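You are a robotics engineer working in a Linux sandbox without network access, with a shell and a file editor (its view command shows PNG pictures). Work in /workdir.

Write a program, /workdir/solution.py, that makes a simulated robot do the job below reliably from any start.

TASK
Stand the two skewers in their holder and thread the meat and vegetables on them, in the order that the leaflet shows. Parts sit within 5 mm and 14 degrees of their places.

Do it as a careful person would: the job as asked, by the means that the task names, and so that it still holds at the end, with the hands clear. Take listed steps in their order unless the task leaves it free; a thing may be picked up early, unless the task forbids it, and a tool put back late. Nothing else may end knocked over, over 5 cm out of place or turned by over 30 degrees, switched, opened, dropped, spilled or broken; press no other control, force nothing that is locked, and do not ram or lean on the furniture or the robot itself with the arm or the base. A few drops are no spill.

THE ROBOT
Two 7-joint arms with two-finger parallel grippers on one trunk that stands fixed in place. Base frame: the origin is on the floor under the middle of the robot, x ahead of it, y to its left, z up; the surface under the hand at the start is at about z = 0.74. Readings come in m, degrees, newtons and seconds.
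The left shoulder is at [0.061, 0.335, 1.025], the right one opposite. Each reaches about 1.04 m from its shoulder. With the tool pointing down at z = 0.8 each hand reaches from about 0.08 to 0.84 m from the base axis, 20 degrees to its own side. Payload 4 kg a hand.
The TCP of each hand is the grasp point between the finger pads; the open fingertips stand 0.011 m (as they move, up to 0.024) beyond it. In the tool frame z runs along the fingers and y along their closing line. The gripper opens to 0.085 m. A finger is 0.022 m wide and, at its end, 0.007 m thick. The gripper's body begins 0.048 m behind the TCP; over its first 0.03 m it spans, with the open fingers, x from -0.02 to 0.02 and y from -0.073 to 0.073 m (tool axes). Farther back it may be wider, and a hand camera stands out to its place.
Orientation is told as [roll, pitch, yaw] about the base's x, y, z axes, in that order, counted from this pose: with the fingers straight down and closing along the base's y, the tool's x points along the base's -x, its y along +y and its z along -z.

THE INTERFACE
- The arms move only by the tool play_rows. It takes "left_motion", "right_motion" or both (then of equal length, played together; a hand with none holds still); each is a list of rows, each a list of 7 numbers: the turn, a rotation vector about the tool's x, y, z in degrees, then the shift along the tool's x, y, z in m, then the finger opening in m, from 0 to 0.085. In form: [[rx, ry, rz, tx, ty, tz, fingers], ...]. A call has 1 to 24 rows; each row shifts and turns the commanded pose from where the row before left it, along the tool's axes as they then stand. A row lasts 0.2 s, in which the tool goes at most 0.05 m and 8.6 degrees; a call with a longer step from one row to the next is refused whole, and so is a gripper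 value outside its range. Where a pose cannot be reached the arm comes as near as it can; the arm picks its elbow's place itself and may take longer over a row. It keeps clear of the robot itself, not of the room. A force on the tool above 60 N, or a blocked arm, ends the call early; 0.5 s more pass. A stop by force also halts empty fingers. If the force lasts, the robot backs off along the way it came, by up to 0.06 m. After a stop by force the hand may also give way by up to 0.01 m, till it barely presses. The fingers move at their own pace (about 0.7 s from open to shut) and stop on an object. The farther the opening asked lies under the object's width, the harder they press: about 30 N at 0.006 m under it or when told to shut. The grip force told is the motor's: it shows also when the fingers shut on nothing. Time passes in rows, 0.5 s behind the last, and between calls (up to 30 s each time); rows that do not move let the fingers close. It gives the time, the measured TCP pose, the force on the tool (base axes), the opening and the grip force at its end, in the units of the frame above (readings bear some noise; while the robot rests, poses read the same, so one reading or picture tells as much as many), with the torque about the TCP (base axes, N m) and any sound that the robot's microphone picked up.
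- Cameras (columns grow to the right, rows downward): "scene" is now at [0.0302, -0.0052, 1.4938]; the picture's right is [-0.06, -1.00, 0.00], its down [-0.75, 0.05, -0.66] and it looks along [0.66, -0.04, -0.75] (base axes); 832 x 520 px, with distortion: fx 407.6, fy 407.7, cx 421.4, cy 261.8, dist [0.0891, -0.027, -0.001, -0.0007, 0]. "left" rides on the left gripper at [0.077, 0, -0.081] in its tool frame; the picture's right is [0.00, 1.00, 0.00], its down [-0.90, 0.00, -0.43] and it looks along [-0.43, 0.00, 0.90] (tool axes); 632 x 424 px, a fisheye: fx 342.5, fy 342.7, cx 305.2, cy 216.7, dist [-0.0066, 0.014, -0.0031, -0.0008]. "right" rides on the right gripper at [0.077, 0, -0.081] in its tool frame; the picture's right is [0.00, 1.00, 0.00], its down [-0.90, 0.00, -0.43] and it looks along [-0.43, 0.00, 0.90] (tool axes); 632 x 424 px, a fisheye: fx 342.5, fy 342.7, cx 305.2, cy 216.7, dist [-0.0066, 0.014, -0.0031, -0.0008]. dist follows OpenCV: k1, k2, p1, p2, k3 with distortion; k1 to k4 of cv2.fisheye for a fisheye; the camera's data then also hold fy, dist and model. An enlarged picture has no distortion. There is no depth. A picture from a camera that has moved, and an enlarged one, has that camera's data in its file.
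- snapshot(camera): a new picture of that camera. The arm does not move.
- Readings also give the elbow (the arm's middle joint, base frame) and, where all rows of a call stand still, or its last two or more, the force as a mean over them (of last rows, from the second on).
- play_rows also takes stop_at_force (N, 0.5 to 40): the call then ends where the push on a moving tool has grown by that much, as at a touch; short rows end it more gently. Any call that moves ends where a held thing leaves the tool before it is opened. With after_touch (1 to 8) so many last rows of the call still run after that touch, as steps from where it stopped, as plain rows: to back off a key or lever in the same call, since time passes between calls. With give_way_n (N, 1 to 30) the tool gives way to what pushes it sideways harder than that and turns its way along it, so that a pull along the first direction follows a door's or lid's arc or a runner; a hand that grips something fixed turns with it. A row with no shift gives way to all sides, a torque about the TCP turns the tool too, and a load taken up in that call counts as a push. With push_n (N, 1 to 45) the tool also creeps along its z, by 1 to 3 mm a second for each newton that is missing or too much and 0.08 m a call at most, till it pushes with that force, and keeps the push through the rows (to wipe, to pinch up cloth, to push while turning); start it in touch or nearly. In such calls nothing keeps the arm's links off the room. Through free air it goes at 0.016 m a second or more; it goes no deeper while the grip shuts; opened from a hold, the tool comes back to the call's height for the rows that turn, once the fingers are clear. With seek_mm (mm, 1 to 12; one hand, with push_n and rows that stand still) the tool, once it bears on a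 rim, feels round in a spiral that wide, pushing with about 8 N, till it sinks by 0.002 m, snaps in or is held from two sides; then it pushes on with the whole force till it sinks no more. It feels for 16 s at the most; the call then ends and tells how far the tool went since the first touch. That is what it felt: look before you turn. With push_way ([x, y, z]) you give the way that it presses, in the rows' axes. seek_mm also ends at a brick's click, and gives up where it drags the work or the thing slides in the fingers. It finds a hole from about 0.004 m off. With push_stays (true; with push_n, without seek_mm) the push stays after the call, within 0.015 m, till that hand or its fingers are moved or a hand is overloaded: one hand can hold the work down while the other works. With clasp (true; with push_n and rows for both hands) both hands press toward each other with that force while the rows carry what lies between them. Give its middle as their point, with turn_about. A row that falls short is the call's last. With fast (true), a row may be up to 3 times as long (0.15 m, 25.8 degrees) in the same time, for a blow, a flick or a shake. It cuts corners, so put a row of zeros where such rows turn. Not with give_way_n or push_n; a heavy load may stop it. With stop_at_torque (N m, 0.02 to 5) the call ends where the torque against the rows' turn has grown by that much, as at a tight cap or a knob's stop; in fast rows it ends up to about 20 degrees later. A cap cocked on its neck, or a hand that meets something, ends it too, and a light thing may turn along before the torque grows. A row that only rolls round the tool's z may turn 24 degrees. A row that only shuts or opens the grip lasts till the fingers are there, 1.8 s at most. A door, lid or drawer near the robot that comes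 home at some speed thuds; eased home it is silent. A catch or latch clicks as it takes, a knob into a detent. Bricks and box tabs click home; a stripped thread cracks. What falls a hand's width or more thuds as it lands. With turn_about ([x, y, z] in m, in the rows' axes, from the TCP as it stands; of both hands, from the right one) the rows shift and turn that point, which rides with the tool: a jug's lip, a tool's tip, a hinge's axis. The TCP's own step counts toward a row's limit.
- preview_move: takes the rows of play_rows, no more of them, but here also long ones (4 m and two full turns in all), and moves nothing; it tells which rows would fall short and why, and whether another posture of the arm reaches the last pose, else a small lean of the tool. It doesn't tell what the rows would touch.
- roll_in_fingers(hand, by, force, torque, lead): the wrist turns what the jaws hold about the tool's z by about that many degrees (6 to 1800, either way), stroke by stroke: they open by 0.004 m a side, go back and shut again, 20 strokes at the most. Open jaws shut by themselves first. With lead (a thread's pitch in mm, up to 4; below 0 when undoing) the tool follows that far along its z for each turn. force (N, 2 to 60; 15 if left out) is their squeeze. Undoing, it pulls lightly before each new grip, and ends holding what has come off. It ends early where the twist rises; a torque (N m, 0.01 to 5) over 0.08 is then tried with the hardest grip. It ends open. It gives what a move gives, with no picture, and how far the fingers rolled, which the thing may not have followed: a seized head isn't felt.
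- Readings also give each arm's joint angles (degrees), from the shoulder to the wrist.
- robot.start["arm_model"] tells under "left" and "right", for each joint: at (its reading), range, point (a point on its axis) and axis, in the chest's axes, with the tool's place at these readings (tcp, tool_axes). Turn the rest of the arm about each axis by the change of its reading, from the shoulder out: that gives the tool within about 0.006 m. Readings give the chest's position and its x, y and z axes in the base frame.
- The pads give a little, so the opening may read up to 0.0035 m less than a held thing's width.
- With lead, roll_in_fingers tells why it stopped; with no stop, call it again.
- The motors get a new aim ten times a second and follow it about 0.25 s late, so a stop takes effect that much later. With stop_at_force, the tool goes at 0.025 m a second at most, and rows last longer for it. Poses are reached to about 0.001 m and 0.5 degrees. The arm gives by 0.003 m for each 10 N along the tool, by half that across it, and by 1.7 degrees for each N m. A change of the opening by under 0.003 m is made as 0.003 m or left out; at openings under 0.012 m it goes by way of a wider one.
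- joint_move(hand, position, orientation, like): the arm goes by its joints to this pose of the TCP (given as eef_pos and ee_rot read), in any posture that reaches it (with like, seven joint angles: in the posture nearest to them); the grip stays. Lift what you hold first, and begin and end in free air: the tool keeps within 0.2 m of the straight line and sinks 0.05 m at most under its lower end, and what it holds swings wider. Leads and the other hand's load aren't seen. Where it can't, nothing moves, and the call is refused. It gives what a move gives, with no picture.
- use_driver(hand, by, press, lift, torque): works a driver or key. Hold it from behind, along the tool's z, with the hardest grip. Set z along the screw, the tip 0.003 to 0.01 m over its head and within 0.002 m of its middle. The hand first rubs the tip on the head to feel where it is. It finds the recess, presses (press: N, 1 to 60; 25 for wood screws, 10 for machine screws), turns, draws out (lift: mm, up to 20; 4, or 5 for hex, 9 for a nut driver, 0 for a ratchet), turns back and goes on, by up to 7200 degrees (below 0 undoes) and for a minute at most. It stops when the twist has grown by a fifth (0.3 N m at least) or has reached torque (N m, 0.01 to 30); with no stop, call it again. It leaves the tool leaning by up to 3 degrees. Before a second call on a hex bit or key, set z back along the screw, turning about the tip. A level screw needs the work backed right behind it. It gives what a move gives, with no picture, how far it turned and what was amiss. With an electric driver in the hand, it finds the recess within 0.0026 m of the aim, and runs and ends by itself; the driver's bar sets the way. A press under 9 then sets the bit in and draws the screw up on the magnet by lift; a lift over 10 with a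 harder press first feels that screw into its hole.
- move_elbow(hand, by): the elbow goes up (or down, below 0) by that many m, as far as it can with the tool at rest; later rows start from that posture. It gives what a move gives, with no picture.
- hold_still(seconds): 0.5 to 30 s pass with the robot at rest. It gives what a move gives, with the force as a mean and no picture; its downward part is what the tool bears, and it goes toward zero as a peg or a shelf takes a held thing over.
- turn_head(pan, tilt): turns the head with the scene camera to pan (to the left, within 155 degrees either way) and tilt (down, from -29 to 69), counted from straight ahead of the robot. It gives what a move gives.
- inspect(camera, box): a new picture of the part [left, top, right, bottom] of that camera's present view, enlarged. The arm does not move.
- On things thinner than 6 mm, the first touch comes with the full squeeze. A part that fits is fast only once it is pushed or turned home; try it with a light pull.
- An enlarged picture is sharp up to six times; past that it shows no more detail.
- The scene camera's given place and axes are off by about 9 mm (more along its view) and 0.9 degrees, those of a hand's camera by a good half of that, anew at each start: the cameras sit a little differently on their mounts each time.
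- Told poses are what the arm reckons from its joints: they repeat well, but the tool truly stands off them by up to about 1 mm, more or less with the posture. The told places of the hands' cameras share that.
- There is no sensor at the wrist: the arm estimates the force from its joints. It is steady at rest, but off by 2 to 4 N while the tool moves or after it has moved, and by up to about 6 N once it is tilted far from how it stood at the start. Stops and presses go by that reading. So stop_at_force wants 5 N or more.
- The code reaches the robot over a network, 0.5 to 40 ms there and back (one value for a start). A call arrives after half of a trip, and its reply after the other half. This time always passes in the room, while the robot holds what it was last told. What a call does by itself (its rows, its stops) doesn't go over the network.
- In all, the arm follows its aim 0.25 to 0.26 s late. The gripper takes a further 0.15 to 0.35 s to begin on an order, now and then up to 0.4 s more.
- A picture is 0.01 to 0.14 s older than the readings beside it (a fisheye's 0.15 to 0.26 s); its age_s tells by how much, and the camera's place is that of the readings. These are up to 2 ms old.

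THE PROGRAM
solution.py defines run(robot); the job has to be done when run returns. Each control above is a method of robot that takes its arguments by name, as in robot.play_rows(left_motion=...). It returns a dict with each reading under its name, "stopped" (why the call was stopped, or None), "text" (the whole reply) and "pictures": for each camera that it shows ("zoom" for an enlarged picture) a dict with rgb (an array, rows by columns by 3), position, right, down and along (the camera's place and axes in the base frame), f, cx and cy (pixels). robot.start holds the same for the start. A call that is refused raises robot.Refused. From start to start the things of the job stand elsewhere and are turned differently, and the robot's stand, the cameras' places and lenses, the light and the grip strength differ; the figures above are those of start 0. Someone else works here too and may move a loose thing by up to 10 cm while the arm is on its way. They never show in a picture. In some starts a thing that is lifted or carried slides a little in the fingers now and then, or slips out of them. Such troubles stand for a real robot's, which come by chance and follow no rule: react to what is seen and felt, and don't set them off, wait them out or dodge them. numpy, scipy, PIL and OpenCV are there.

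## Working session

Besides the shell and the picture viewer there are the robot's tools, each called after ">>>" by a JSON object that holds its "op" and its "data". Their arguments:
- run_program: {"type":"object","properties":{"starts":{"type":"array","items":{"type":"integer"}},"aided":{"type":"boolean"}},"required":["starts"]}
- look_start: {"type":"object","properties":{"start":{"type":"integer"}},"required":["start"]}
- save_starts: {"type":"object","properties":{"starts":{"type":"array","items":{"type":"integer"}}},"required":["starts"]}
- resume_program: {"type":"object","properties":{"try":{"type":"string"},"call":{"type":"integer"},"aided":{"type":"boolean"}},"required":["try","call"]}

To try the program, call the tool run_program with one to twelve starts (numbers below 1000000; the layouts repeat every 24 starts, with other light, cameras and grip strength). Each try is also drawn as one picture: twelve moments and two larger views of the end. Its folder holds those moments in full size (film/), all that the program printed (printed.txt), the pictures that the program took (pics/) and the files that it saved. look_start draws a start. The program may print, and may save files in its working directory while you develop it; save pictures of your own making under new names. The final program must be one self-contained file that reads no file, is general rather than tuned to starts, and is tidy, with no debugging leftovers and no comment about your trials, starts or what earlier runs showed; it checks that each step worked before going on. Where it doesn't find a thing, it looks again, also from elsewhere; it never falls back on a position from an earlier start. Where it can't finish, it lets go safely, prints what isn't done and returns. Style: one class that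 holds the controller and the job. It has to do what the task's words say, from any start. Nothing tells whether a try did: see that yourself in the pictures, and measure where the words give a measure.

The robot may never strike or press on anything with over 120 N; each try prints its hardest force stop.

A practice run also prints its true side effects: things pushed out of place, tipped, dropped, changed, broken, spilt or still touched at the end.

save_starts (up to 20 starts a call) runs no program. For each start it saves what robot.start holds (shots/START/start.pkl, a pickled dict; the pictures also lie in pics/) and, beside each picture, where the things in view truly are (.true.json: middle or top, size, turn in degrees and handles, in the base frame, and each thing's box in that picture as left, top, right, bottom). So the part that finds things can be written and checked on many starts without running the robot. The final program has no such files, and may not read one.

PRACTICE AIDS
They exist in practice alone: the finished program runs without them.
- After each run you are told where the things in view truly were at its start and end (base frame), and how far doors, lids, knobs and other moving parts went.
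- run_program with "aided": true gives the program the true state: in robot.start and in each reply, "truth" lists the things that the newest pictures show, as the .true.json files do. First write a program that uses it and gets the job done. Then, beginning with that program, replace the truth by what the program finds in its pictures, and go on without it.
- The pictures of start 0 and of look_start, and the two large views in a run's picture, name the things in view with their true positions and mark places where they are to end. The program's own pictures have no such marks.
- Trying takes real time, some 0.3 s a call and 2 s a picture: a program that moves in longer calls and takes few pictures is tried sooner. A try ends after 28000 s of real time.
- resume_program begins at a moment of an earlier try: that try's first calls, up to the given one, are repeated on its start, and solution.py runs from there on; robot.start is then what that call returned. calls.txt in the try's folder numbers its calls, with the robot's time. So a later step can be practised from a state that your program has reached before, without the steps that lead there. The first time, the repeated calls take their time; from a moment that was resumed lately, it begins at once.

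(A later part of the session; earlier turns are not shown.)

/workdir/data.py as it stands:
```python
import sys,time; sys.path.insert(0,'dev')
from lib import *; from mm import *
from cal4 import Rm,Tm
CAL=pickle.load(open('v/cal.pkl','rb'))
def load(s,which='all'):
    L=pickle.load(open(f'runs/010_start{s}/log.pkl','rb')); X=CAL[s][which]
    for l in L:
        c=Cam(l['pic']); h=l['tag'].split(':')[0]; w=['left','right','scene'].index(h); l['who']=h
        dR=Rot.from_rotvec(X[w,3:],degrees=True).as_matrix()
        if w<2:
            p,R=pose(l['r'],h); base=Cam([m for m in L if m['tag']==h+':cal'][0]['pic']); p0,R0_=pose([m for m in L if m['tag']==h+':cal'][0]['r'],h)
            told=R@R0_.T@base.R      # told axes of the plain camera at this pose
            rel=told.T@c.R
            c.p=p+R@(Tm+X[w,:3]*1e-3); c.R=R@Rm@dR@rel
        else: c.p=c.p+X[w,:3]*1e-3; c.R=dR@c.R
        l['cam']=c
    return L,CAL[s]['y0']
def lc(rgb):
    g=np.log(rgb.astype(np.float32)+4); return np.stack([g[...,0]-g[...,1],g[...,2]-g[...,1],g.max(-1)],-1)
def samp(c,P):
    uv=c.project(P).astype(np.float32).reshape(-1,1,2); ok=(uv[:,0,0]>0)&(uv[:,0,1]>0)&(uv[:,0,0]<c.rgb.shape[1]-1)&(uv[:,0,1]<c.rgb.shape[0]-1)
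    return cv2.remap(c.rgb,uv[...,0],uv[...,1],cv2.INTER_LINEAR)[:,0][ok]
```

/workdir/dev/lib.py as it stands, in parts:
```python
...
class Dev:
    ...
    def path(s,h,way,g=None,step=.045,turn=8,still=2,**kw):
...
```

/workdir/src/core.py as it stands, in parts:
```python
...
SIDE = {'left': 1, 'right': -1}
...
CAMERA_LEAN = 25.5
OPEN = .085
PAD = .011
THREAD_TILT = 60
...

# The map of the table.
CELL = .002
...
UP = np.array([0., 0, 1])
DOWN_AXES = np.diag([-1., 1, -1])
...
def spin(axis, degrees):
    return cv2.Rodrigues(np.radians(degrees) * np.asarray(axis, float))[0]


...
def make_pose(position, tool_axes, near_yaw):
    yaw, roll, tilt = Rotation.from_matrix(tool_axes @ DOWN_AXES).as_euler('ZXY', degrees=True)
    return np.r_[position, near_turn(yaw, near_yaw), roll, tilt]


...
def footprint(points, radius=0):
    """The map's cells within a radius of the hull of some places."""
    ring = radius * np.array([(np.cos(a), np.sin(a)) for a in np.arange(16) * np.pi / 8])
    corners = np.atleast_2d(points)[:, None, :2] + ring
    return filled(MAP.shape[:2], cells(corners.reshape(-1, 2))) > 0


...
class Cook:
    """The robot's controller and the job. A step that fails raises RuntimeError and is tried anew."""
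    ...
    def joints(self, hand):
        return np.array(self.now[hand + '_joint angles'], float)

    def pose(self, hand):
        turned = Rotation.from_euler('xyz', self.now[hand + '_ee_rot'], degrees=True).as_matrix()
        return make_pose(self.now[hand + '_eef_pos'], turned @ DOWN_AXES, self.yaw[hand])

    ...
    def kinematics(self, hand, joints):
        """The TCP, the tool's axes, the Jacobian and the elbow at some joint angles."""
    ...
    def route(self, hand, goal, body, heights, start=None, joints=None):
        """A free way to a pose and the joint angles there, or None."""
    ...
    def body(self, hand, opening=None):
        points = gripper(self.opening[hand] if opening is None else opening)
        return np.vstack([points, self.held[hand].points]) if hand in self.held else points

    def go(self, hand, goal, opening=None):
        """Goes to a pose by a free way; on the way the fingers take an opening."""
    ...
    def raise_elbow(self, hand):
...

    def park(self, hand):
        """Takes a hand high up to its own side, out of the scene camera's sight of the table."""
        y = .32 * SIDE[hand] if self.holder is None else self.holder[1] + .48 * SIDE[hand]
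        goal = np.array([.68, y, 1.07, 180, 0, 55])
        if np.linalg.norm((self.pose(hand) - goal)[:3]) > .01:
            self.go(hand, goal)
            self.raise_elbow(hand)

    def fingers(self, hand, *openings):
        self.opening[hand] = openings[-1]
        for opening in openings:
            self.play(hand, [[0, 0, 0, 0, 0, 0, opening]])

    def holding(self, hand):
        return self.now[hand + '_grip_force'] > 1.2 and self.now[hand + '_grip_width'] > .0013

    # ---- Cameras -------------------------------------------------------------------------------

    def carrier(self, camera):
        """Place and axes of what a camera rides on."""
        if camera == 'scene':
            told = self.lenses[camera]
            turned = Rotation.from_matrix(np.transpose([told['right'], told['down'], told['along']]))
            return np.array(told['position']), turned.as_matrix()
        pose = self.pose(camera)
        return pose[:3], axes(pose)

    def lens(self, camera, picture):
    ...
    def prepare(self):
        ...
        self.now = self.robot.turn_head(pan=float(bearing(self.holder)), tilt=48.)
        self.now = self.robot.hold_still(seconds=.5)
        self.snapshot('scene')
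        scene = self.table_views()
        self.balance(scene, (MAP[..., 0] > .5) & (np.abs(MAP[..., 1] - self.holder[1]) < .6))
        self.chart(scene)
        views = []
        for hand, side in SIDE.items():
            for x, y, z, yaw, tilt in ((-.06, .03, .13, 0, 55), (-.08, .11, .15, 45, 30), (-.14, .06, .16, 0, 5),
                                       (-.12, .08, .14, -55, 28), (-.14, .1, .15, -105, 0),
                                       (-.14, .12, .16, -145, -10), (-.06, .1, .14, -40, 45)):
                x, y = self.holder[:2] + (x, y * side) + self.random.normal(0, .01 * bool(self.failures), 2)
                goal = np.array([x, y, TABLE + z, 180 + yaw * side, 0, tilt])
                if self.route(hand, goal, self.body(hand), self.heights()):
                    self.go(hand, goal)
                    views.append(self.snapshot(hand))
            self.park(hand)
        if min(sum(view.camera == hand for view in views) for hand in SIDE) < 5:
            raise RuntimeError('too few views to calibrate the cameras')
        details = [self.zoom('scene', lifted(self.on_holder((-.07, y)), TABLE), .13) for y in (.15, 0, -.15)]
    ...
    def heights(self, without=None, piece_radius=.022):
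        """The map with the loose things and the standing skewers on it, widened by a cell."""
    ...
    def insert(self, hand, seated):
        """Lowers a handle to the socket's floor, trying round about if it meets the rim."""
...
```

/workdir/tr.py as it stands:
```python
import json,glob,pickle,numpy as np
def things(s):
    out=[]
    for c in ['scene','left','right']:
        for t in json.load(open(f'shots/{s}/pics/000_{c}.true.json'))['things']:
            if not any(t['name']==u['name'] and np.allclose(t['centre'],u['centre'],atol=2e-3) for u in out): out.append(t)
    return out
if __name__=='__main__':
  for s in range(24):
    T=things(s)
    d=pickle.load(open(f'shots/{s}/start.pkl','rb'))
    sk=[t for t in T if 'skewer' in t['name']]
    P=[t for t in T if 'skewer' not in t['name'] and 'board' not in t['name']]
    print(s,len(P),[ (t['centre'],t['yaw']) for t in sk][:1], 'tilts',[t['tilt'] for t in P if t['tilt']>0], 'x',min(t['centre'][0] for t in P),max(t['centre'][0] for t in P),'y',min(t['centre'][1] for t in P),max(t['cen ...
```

View /workdir/v/a.png

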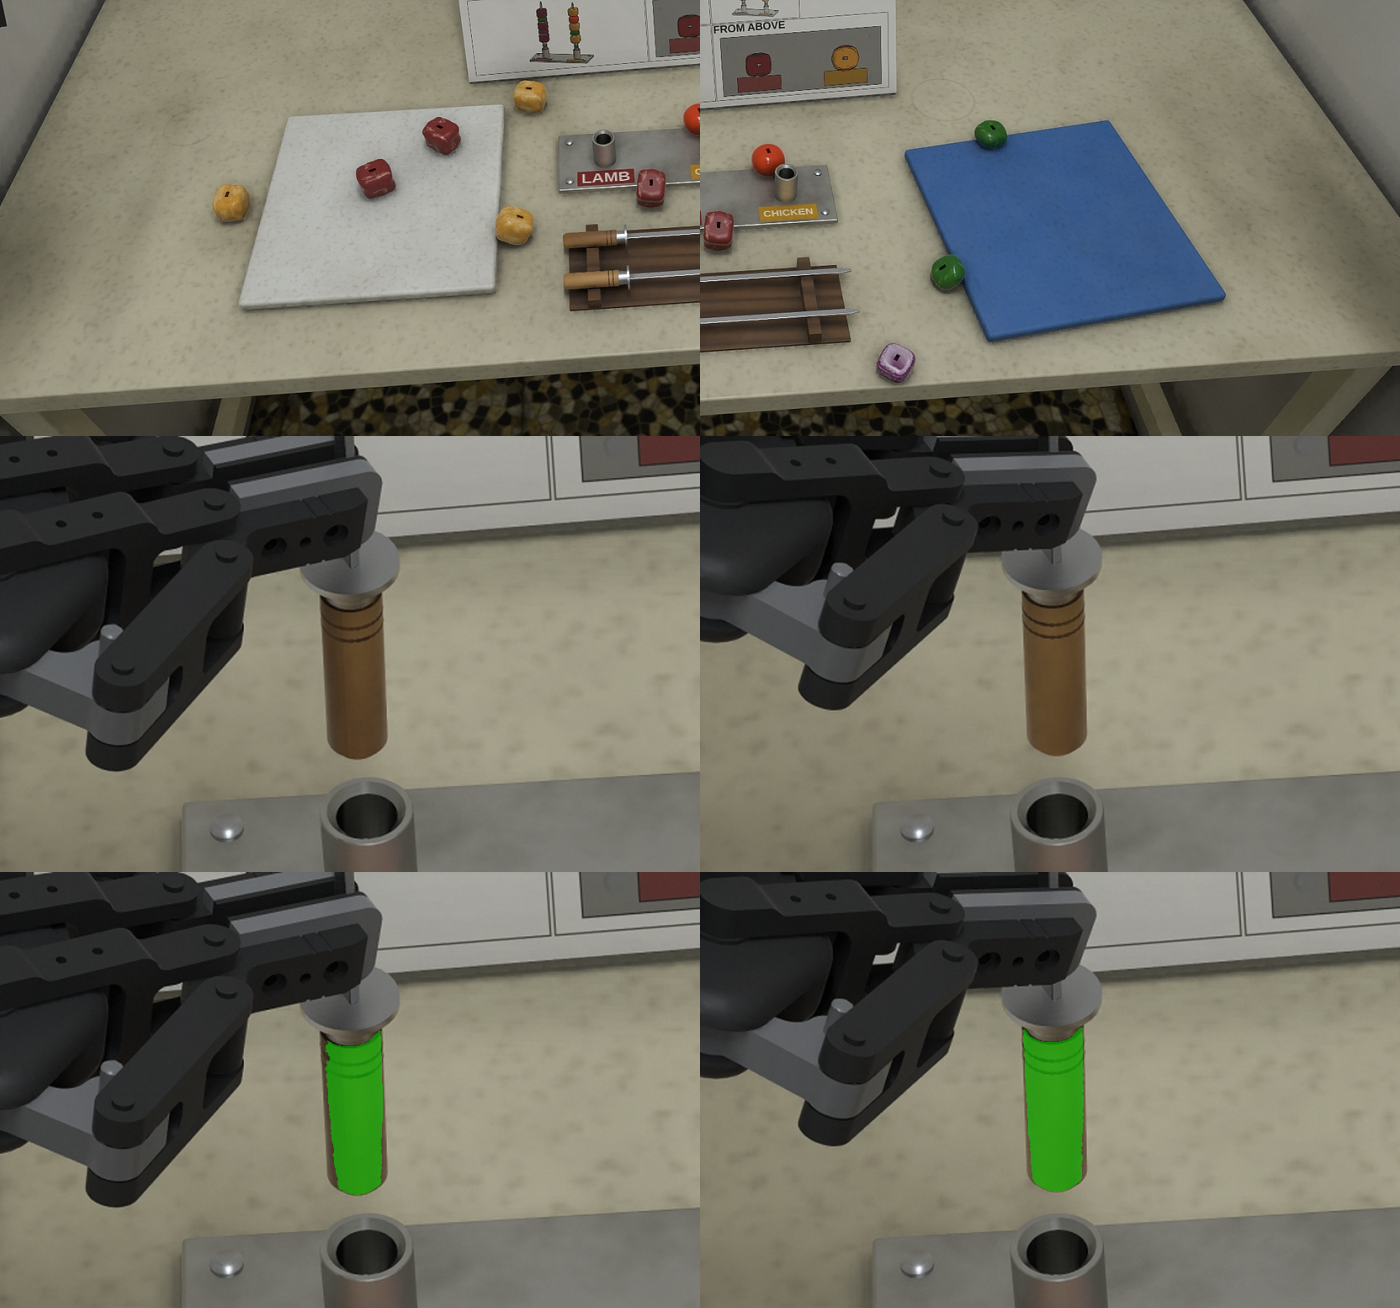

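```bash
cd /workdir && python3 - <<'E'
import pickle,numpy as np
for s in (0,17):
    st=pickle.load(open(f'shots/{s}/start.pkl','rb'))
    print(st['arm_model']['left']['range'], st['left_joint angles'], st['right_joint angles'], st['left_eef_pos'], st['right_eef_pos'])
for s in range(24):
    st=pickle.load(open(f'shots/{s}/start.pkl','rb'))
    print(s, np.round(st['left_joint angles']).astype(int), np.round(st['right_joint angles']).astype(int), np.round(st['left_eef_pos'],2), np.round(st['right_eef_pos'],2))
E
grep -n "joint_move" dev/*.py | head; grep -h "joint_move" runs/*/calls.txt | head; grep -n -A14 "def tour\|TOUR\|for x, *y" dev/e1*.py | head -60; ls dev
```

```text
[[-175.0, 175.0], [-126.0, 126.0], [-175.0, 175.0], [2.0, 145.0], [-175.0, 175.0], [-117.0, 117.0], [-175.0, 175.0]] [8.0, 32.7, -28.9, 71.7, 15.4, 79.4, 144.2] [-30.9, 39.5, -61.6, 80.4, 34.6, 80.2, 149.2] [0.5302, 0.1188, 1.0146] [0.5456, -0.3089, 0.9937]
[[-175.0, 175.0], [-126.0, 126.0], [-175.0, 175.0], [2.0, 145.0], [-175.0, 175.0], [-117.0, 117.0], [-175.0, 175.0]] [44.8, 20.2, -1.3, 80.6, 0.4, 79.2, 134.0] [27.3, 39.1, 68.8, 79.6, -36.2, 85.1, -140.4] [0.3759, 0.0038, 1.0519] [0.5491, -0.4097, 1.0079]
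0 [  8  33 -29  72  15  79 144] [-31  40 -62  80  35  80 149] [0.53 0.12 1.01] [ 0.55 -0.31  0.99]
1 [ -9  14 -39  87   9  83 150] [  1  19 -36  79  11  86 143] [0.42 0.19 1.09] [ 0.44 -0.14  1.09]
2 [  7  20 -31  81  10  82 142] [-42  39 -85  92  38  86 135] [0.44 0.12 1.07] [ 0.46 -0.29  1.03]
3 [ -9  19 -25  91   8  72 163] [-17  32 -56  81  26  81 142] [0.48 0.26 1.02] [ 0.5  -0.2   1.03]
4 [ 19  22 -20  73   8  86 142] [-43  40 -86  93  40  85 134] [0.45 0.08 1.08] [ 0.46 -0.29  1.02]
5 [-12  27 -42  85  18  74 149] [  4  19 -34  79  10  85 143] [0.5  0.21 1.01] [ 0.44 -0.13  1.09]
6 [-23  34 -68  79  32  87 138] [-29  31 -65  86  28  81 143] [0.5  0.21 1.05] [ 0.48 -0.25  1.03]
7 [ -3  31 -40  75  20  81 144] [-34  34 -71  90  32  79 140] [0.52 0.16 1.03] [ 0.48 -0.26  1.01]
8 [ -2  33 -40  78  21  76 142] [-37  30 -75  81  29  90 144] [0.52 0.15 1.  ] [ 0.47 -0.27  1.09]
9 [ -9  11 -35  86   6  84 154] [ 13  21 -26  75   9  86 142] [0.41 0.2  1.1 ] [ 0.45 -0.1   1.09]
10 [  4  13 -24  83   6  84 151] [-18  19 -57  85  16  85 141] [0.43 0.17 1.1 ] [ 0.42 -0.18  1.09]
11 [-19  31 -54  87  25  75 143] [-23  13 -52  88  10  84 151] [0.5  0.22 1.  ] [ 0.41 -0.21  1.1 ]
12 [  0  30 -34  76  17  79 146] [-14  17 -49  88  12  81 145] [0.52 0.16 1.02] [ 0.42 -0.18  1.07]
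13 [  8  36 -34  70  19  79 140] [-30  34 -68  89  32  78 139] [0.54 0.1  1.  ] [ 0.48 -0.25  1.01]
14 [ -6  32 -42  81  22  75 142] [-28  27 -55  92  23  73 149] [0.52 0.17 1.  ] [ 0.48 -0.26  1.  ]
15 [-37  28 -67  89  26  80 148] [ -1  34 -40  77  22  77 141] [0.47 0.28 1.04] [ 0.52 -0.14  1.  ]
16 [-32  42 -76  79  41  88 140] [ -1  18 -38  80  11  85 144] [0.53 0.28 1.02] [ 0.44 -0.15  1.09]
17 [ 45  20  -1  81   0  79 134] [  27   39   69   80  -36   85 -140] [0.38 0.   1.05] [ 0.55 -0.41  1.01]
18 [ -9  16 -41  89  10  79 147] [  1  33 -36  77  19  76 143] [0.42 0.18 1.06] [ 0.52 -0.14  1.  ]
19 [  8  33 -28  74  15  77 144] [-35  40 -76  85  39  84 138] [0.53 0.12 1.  ] [ 0.5  -0.28  1.02]
20 [ 18  22 -22  71   8  88 141] [-45  39 -87  93  40  86 135] [0.45 0.08 1.09] [ 0.46 -0.3   1.03]
21 [ -4  33 -41  80  21  76 142] [ -8  18 -45  82  13  84 143] [0.52 0.16 1.  ] [ 0.43 -0.16  1.09]
22 [  6  33 -33  72  18  79 143] [-27  33 -55  86  27  76 150] [0.53 0.12 1.01] [ 0.52 -0.28  1.  ]
23 [  2  31 -32  77  16  76 146] [-30  34 -68  88  32  79 139] [0.52 0.15 1.01] [ 0.49 -0.24  1.01]
dev/lib.py:109:    try: d.r=d.robot.joint_move(hand=h,position=[float(v) for v in p],orientation=[float(v) for v in Rot.from_matrix(R@R0.T).as_euler('xyz',degrees=True)],**kw)
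1 7.8 s joint_move
2 20.7 s joint_move
12 40.2 s joint_move
1 7.6 s joint_move
2 19.9 s joint_move
12 39.4 s joint_move
e1.py
e2.py
e3.py
e4.py
e5.py
e6.py
lib.py
```

```bash
cd /workdir && sed -n 1,60p dev/e6.py | cut -c1-220; python3 - <<'E'
from data import load
import numpy as np
for s in (1,7):
    L=load(s)
    for l in L[:12]:
        r=l['r']; h='left' if L.index(l)<6 else 'right'
        print(np.round(r[h+'_eef_pos'],3), np.round(r[h+'_ee_rot']), np.round(r[h+'_joint angles']).astype(int))
E
```

```text
def main(d,robot):
    T=robot.start['truth']; y0=[t for t in T if 'beech' in t['name']][0]['centre'][1]+.003
    def park(h):
        s=1 if h=='left' else -1
        travel(d,h,[.42,s*max(.36,s*y0+.42),1.0],180,10)
    d.r=robot.turn_head(pan=float(np.degrees(np.arctan2(y0,.65))),tilt=48.)
    p=d.pose('right')[0]; d.go('right',[p[0]-.05,min(p[1],y0-.33),p[2]])
    for h,s in (('left',1),('right',-1)):
        for x,y,z,yaw,t in ((.56,.12,.90,0,-10),(.56,.10,.89,60,0),(.58,.08,.88,120,25),(.56,.06,.90,180,10),(.62,.02,.86,180,55),(.62,.12,.88,220,35)):
            travel(d,h,[x,y0+s*y,z],yaw if s>0 else 360-yaw,t); d.snap(h,'cal')
        park(h)
    c=d.snap('scene','all'); T=d.log[-1]['truth']
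    for k in range(4):
        uv=c.project([[x,y0+.52-.26*k-e,.76] for x in (.48,.86) for e in (0,.26)])
        d.zoom('scene',np.r_[np.maximum(uv.min(0)-5,0),uv.max(0)+5],'survey')
    P=[t for t in T if any(k in t['name'] for k in ('cube','chunk','tomato'))]
    for h in ('left','right'):
        Q=sorted([t for t in P if (t['centre'][1]>y0)==(h=='left')],key=lambda t:t['centre'][1])
        for t in Q:
            c=np.array(t['centre']); az=np.degrees(np.arctan2(*(c-SH[h])[1::-1])); A=rot('z',az)
            views=[(40,[-.05,.06,.18]),(40,[-.05,-.06,.18])]
            if 60<t['tilt']<150: views+=[(65,[-.11,-.08,.15]),(65,[-.11,.08,.15])]
            for tilt,off in views:
                R=ori(180+az,tilt)
                try: travel(d,h,c+A@off-R@[.0775,0,-.081],180+az,tilt)
                except SystemExit: print('FAILED'); continue
                d.zoomat(h,c,75,t['name']); d.log[-1]['thing']=t
        park(h)Traceback (most recent call last):
  File "<stdin>", line 6, in <module>
TypeError: list indices must be integers or slices, not str
```

```bash
cd /workdir && cat > fake.py <<'E'
"""Kinematic stand-in for the robot: no pictures, no contacts."""
import sys,pickle,copy,numpy as np,cv2
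sys.path.insert(0,'/workdir/src')
import core as C
from scipy.spatial.transform import Rotation
from tr import things
np.set_printoptions(suppress=True,precision=3,linewidth=200)
class Refused(Exception): pass
class Fake:
    Refused=Refused
    def __init__(s,n,now=None):
        s.start=pickle.load(open(f'/workdir/shots/{n%24}/start.pkl','rb')); s.k=C.Cook(s)
        now=now or s.start
        s.q={h:np.array(now[h+'_joint angles'],float) for h in C.SIDE}; s.t=0; s.w={h:.085 for h in C.SIDE}; s.hit=[]; s.jm=0
    def reply(s):
        r={'t':s.t,'stopped':None,'text':''}
        for h in C.SIDE:
            p,R,J,e=s.k.kinematics(h,s.q[h])
            r.update({h+'_eef_pos':p,h+'_ee_rot':Rotation.from_matrix(R@C.DOWN_AXES).as_euler('xyz',degrees=True),h+'_joint angles':s.q[h].copy(),h+'_elbow':e,h+'_grip_width':max(s.w[h],.006),h+'_grip_force':5.,h+'_wrist_force':[0,0,0]})
        return r
    def track(s,h,p,R,q=None):
        q=s.q[h] if q is None else q
        for _ in range(3):
            tp,tR,J,e=s.k.kinematics(h,q); err=np.r_[p-tp,cv2.Rodrigues(R@tR.T)[0][:,0]]
            q=q+np.degrees(J.T@np.linalg.solve(J@J.T+1e-5*np.eye(6),err))
        return q
    def play_rows(s,left_motion=None,right_motion=None,**k):
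        h='left' if left_motion else 'right'; p,R,_,_=s.k.kinematics(h,s.q[h])
        for r in left_motion or right_motion:
            for _ in range(2):
                p=p+R@np.array(r[3:6])/2 if _==0 else p+d; d=R@np.array(r[3:6])/2 if _==0 else d
                R=R@C.spin(r[:3],.5); s.q[h]=s.track(h,p,R)
            lo,hi=np.transpose(s.k.arms[h]['range'])
            if (s.q[h]<lo).any() or (s.q[h]>hi).any(): s.hit.append((h,s.q[h].round()))
            s.w[h]=r[6]; s.t+=.2
        s.t+=.5; return s.reply()
    def move_elbow(s,hand,by):
        h=hand; p,R,J,e=s.k.kinematics(h,s.q[h]); z=e[2]+by; lo,hi=np.transpose(s.k.arms[h]['range'])
        for _ in range(150):
            _,_,J,e=s.k.kinematics(h,s.q[h]); n=np.linalg.svd(J)[2][-1]
            c=[s.track(h,p,R,s.q[h]+n*g) for g in (2,-2)]; c=[q for q in c if (q>lo).all() and (q<hi).all()]
            if not c: break
            q=min(c,key=lambda q:abs(s.k.kinematics(h,q)[3][2]-z))
            if abs(s.k.kinematics(h,q)[3][2]-z)>abs(e[2]-z)-.0008: break
            s.q[h]=q
        s.t+=1.5; return s.reply()
    def joint_move(s,hand,position,orientation,like):
        R=Rotation.from_euler('xyz',orientation,degrees=True).as_matrix()@C.DOWN_AXES; q=np.array(like,float)
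        for _ in range(5): q=s.track(hand,np.array(position),R,q)
        s.q[hand]=q; s.t+=8; s.jm+=1; return s.reply()
    def hold_still(s,seconds): s.t+=seconds; return s.reply()
def y0of(n): return round([t for t in things(n%24) if 'beech' in t['name']][0]['centre'][1]+.003,2)
def cook(n):
    f=Fake(n); c=C.Cook(f); return f,c
def furnish(c,n):
    y0=y0of(n); c.holder=np.array([.72,y0,0.]); c.sockets={h:np.array([.72,y0+.06*s]) for h,s in C.SIDE.items()}
    g=c.ground; g[C.footprint([(.535,y0-.1),(.625,y0-.1),(.625,y0+.1),(.535,y0+.1)])]=C.REST
    for h in C.SIDE: g[C.footprint(c.sockets[h],.0115)]=C.RIM
    g[C.footprint([(.85,y0-.17),(1.1,y0-.17),(1.1,y0+.2),(.85,y0+.2)])]=1.015
def qs(c,h): return str(np.round(c.joints(h)).astype(int))
E
python3 - <<'E'
import re
s=open('/workdir/src/core.py').read()
old=s[s.index("    def park(self, hand):"):s.index("    def fingers(self, hand, *openings):")]
new='''    def park(self, hand):
        """Takes a hand high up to its own side, out of the scene camera's sight of the table."""
        y = .32 * SIDE[hand] if self.holder is None else self.holder[1] + .43 * SIDE[hand]
        goal = np.array([.67, y, 1.05, 180, 0, 22])
        if np.linalg.norm((self.pose(hand) - goal)[:3]) < .01:
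            return
        found = self.route(hand, goal, self.body(hand), self.heights())
        if not found or found[1][5] < 0 or abs(found[1][4]) > 85:
            self.untwist(hand)
        self.go(hand, goal)
        self.raise_elbow(hand)

    def untwist(self, hand):
        """Straightens the wrist high over the table, where its joints can turn back with the tool at rest."""
        tcp, tool_axes = self.kinematics(hand, STRAIGHT)[:2]
        for turn in (0, -45, 45, -90, 90, -135, 135):
            goal = make_pose(tcp, tool_axes @ spin(UP, turn), 180)
            if self.route(hand, goal, self.body(hand), self.heights()):
                self.go(hand, goal)
                self.raise_elbow(hand)
                orientation = Rotation.from_matrix(tool_axes @ DOWN_AXES).as_euler('xyz', degrees=True)
                self.now = self.robot.joint_move(hand=hand, position=tcp.tolist(), orientation=orientation.tolist(),
                                                 like=STRAIGHT.tolist())
                self.yaw[hand] = 180
                return

'''
s=s.replace(old,new)
s=s.replace("OPEN = .085\n","STRAIGHT = np.array([0., 15, 0, 105, 0, 0, 0])\nOPEN = .085\n")
old=s[s.index("            for x, y, z, yaw, tilt in ((-.06, .03"):s.index("                x, y = self.holder[:2] + (x, y * side)")]
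s=s.replace(old,"            for x, y, z, yaw, tilt in TOUR:\n")
s=s.replace("# The map of the table.","""# The left hand's poses for calibrating: x and y from the holder, height, yaw from straight ahead, tilt.
TOUR = ((-.1, .12, .14, 40, 22), (-.14, .06, .16, 0, 5), (-.06, .12, .11, -60, 50), (-.14, .08, .14, -60, 22),
        (-.16, .1, .15, -115, 0), (-.16, .12, .16, -160, -10))

# The map of the table.""")
open('/workdir/src/core.py','w').write(s)
E
cat > t1.py <<'E'
from fake import *
import sys
for n in (1,0,2,7,17):
    f,c=cook(n); print('start',n,y0of(n))
    if n==1: print(c.kinematics('left',C.STRAIGHT)[:2],c.kinematics('right',C.STRAIGHT)[:2])
    for h in C.SIDE: c.raise_elbow(h)
    for h in C.SIDE: c.park(h)
    furnish(c,n)
    for h in C.SIDE: c.park(h)
    for h,side in C.SIDE.items():
        out=[qs(c,h)]
        for x,y,z,yaw,tilt in C.TOUR:
            x,y=c.holder[:2]+(x,y*side); g=np.array([x,y,.74+z,180+yaw*side,0,tilt])
            if c.route(h,g,c.body(h),c.heights()): c.go(h,g); out.append(qs(c,h))
            else: out.append('NO')
        c.park(h); print(h,*out,qs(c,h),f.jm,f.hit,round(f.t))
E
time python3 t1.py
```

```text
start 1 -0.05
(array([0.709, 0.329, 1.119]), array([[ 0.5  , -0.   ,  0.866],
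       [ 0.   , -1.   , -0.   ],
       [ 0.866,  0.   , -0.5  ]])) (array([ 0.709, -0.329,  1.119]), array([[ 0.5  ,  0.   ,  0.866],
       [ 0.   , -1.   , -0.   ],
       [ 0.866,  0.   , -0.5  ]]))
left [-3 27  6 75 -6 57  9] [ 48  47  25  73   3  55 -73] [ 35  45   5  67  -1  64 -32] [-23  60 -50  98 -10   6  72] [ 13  39 -17  90  -4  34  38] [ 18  45 -22  71  17  67  74] [ 15  41 -29  81  32  60 107] [-4 27  3 75 -4 56  8] 0 [] 37
right [-13  29   7  71 -12  60  23] [ 44  42  30  86  -1  45 -62] [ 29  38   8  79  -4  58 -20] [-35  61 -51  98 -16  15  87] [  1  35 -17  97 -11  34  54] [  8  40 -20  81  14  61  84] [  4  35 -28  91  29  53 117] [-14  29   4  71 -10  59  22] 0 [] 57
start 0 -0.1
left [10 26 14 76 -8 56  5] [ 53  52  31  65  -4  61 -73] [ 42  49  12  59  -7  69 -32] [-15  59 -48  96 -18   3  75] [ 22  40 -11  85  -7  36  36] [ 26  48 -17  64  13  70  74] [ 24  43 -23  75  28  62 107] [ 6 26  9 76 -6 56  4] 0 [] 37
right [-15  32  14  67 -19  63  31] [ 44  41  38  91  -8  42 -51] [ 28  37  16  84 -10  56 -11] [-39  59 -47  96 -24  21  97] [ -5  35 -16  98 -14  35  63] [  4  38 -18  85  12  59  91] [ -1  33 -26  95  27  50 123] [-19  32   6  67 -13  62  28] 0 [] 57
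start 2 -0.15
left [14 27 14 75 -6 57  0] [ 55  56  31  55  -4  68 -76] [ 45  54  12  48  -7  75 -36] [ -8  59 -45  93 -14   2  67] [28 43 -9 79 -5 38 30] [ 31  52 -16  55  13  74  71] [ 30  47 -22  67  27  66 105] [12 27 11 75 -4 56 -2] 0 [] 39
right [-27  35   0  61 -11  65  30] [ 33  37  27  94   3  38 -55] [ 16  34   3  87  -1  54 -12] [-49  67 -60  93   9  26  72] [-26  40 -40  98  11  37  47] [-16  43 -44  86  32  64  80] [-23  40 -53  96  46  58 113] [-38  37 -24  60   7  64  20] 0 [] 58
start 7 -0.2
left [21 28 17 74 -6 57 -6] [ 55  62  31  41  -6  76 -79] [ 47  61  15  33 -10  83 -39] [  0  59 -41  89 -16   1  64] [34 46 -5 72 -7 41 27] [ 37  57 -11  44   9  80  70] [ 37  51 -16  57  23  71 106] [21 28 16 74 -5 57 -6] 0 [] 41
right [-29  39   5  54 -16  69  36] [ 30  37  31  97  -4  35 -44] [13 33  9 89 -5 53 -3] [-51  65 -54  90  -4  32  87] [-28  38 -34  98   1  38  61] [-18  40 -36  88  26  61  90] [-26  37 -46  98  40  53 124] [-38  40 -16  54   0  68  28] 0 [] 60
start 17 -0.2
left [ 30  29  33  74 -16  59   1] [ 59  64  45  42 -19  77 -74] [ 51  62  30  34 -23  84 -35] [  0  59 -41  89 -44   1  92] [ 42  46  10  73 -23  43  38] [42 56  5 44 -4 79 76] [ 44  50   0  57   9  69 113] [ 31  30  35  74 -17  59   2] 0 [] 42
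right [-37  40 -14  54  -1  68  28] [ 20  35  15  96  14  36 -59] [  2  34 -10  88   8  53 -14] [-55  71 -66  90  19  33  69] [-37  44 -50  97  20  40  45] [-26  46 -54  87  39  67  80] [-34  45 -63  97  53  62 114] [-41  41 -22  53   5  68  25] 0 [] 63
real	0m4.210s
user	0m4.164s
sys	0m0.106s
```

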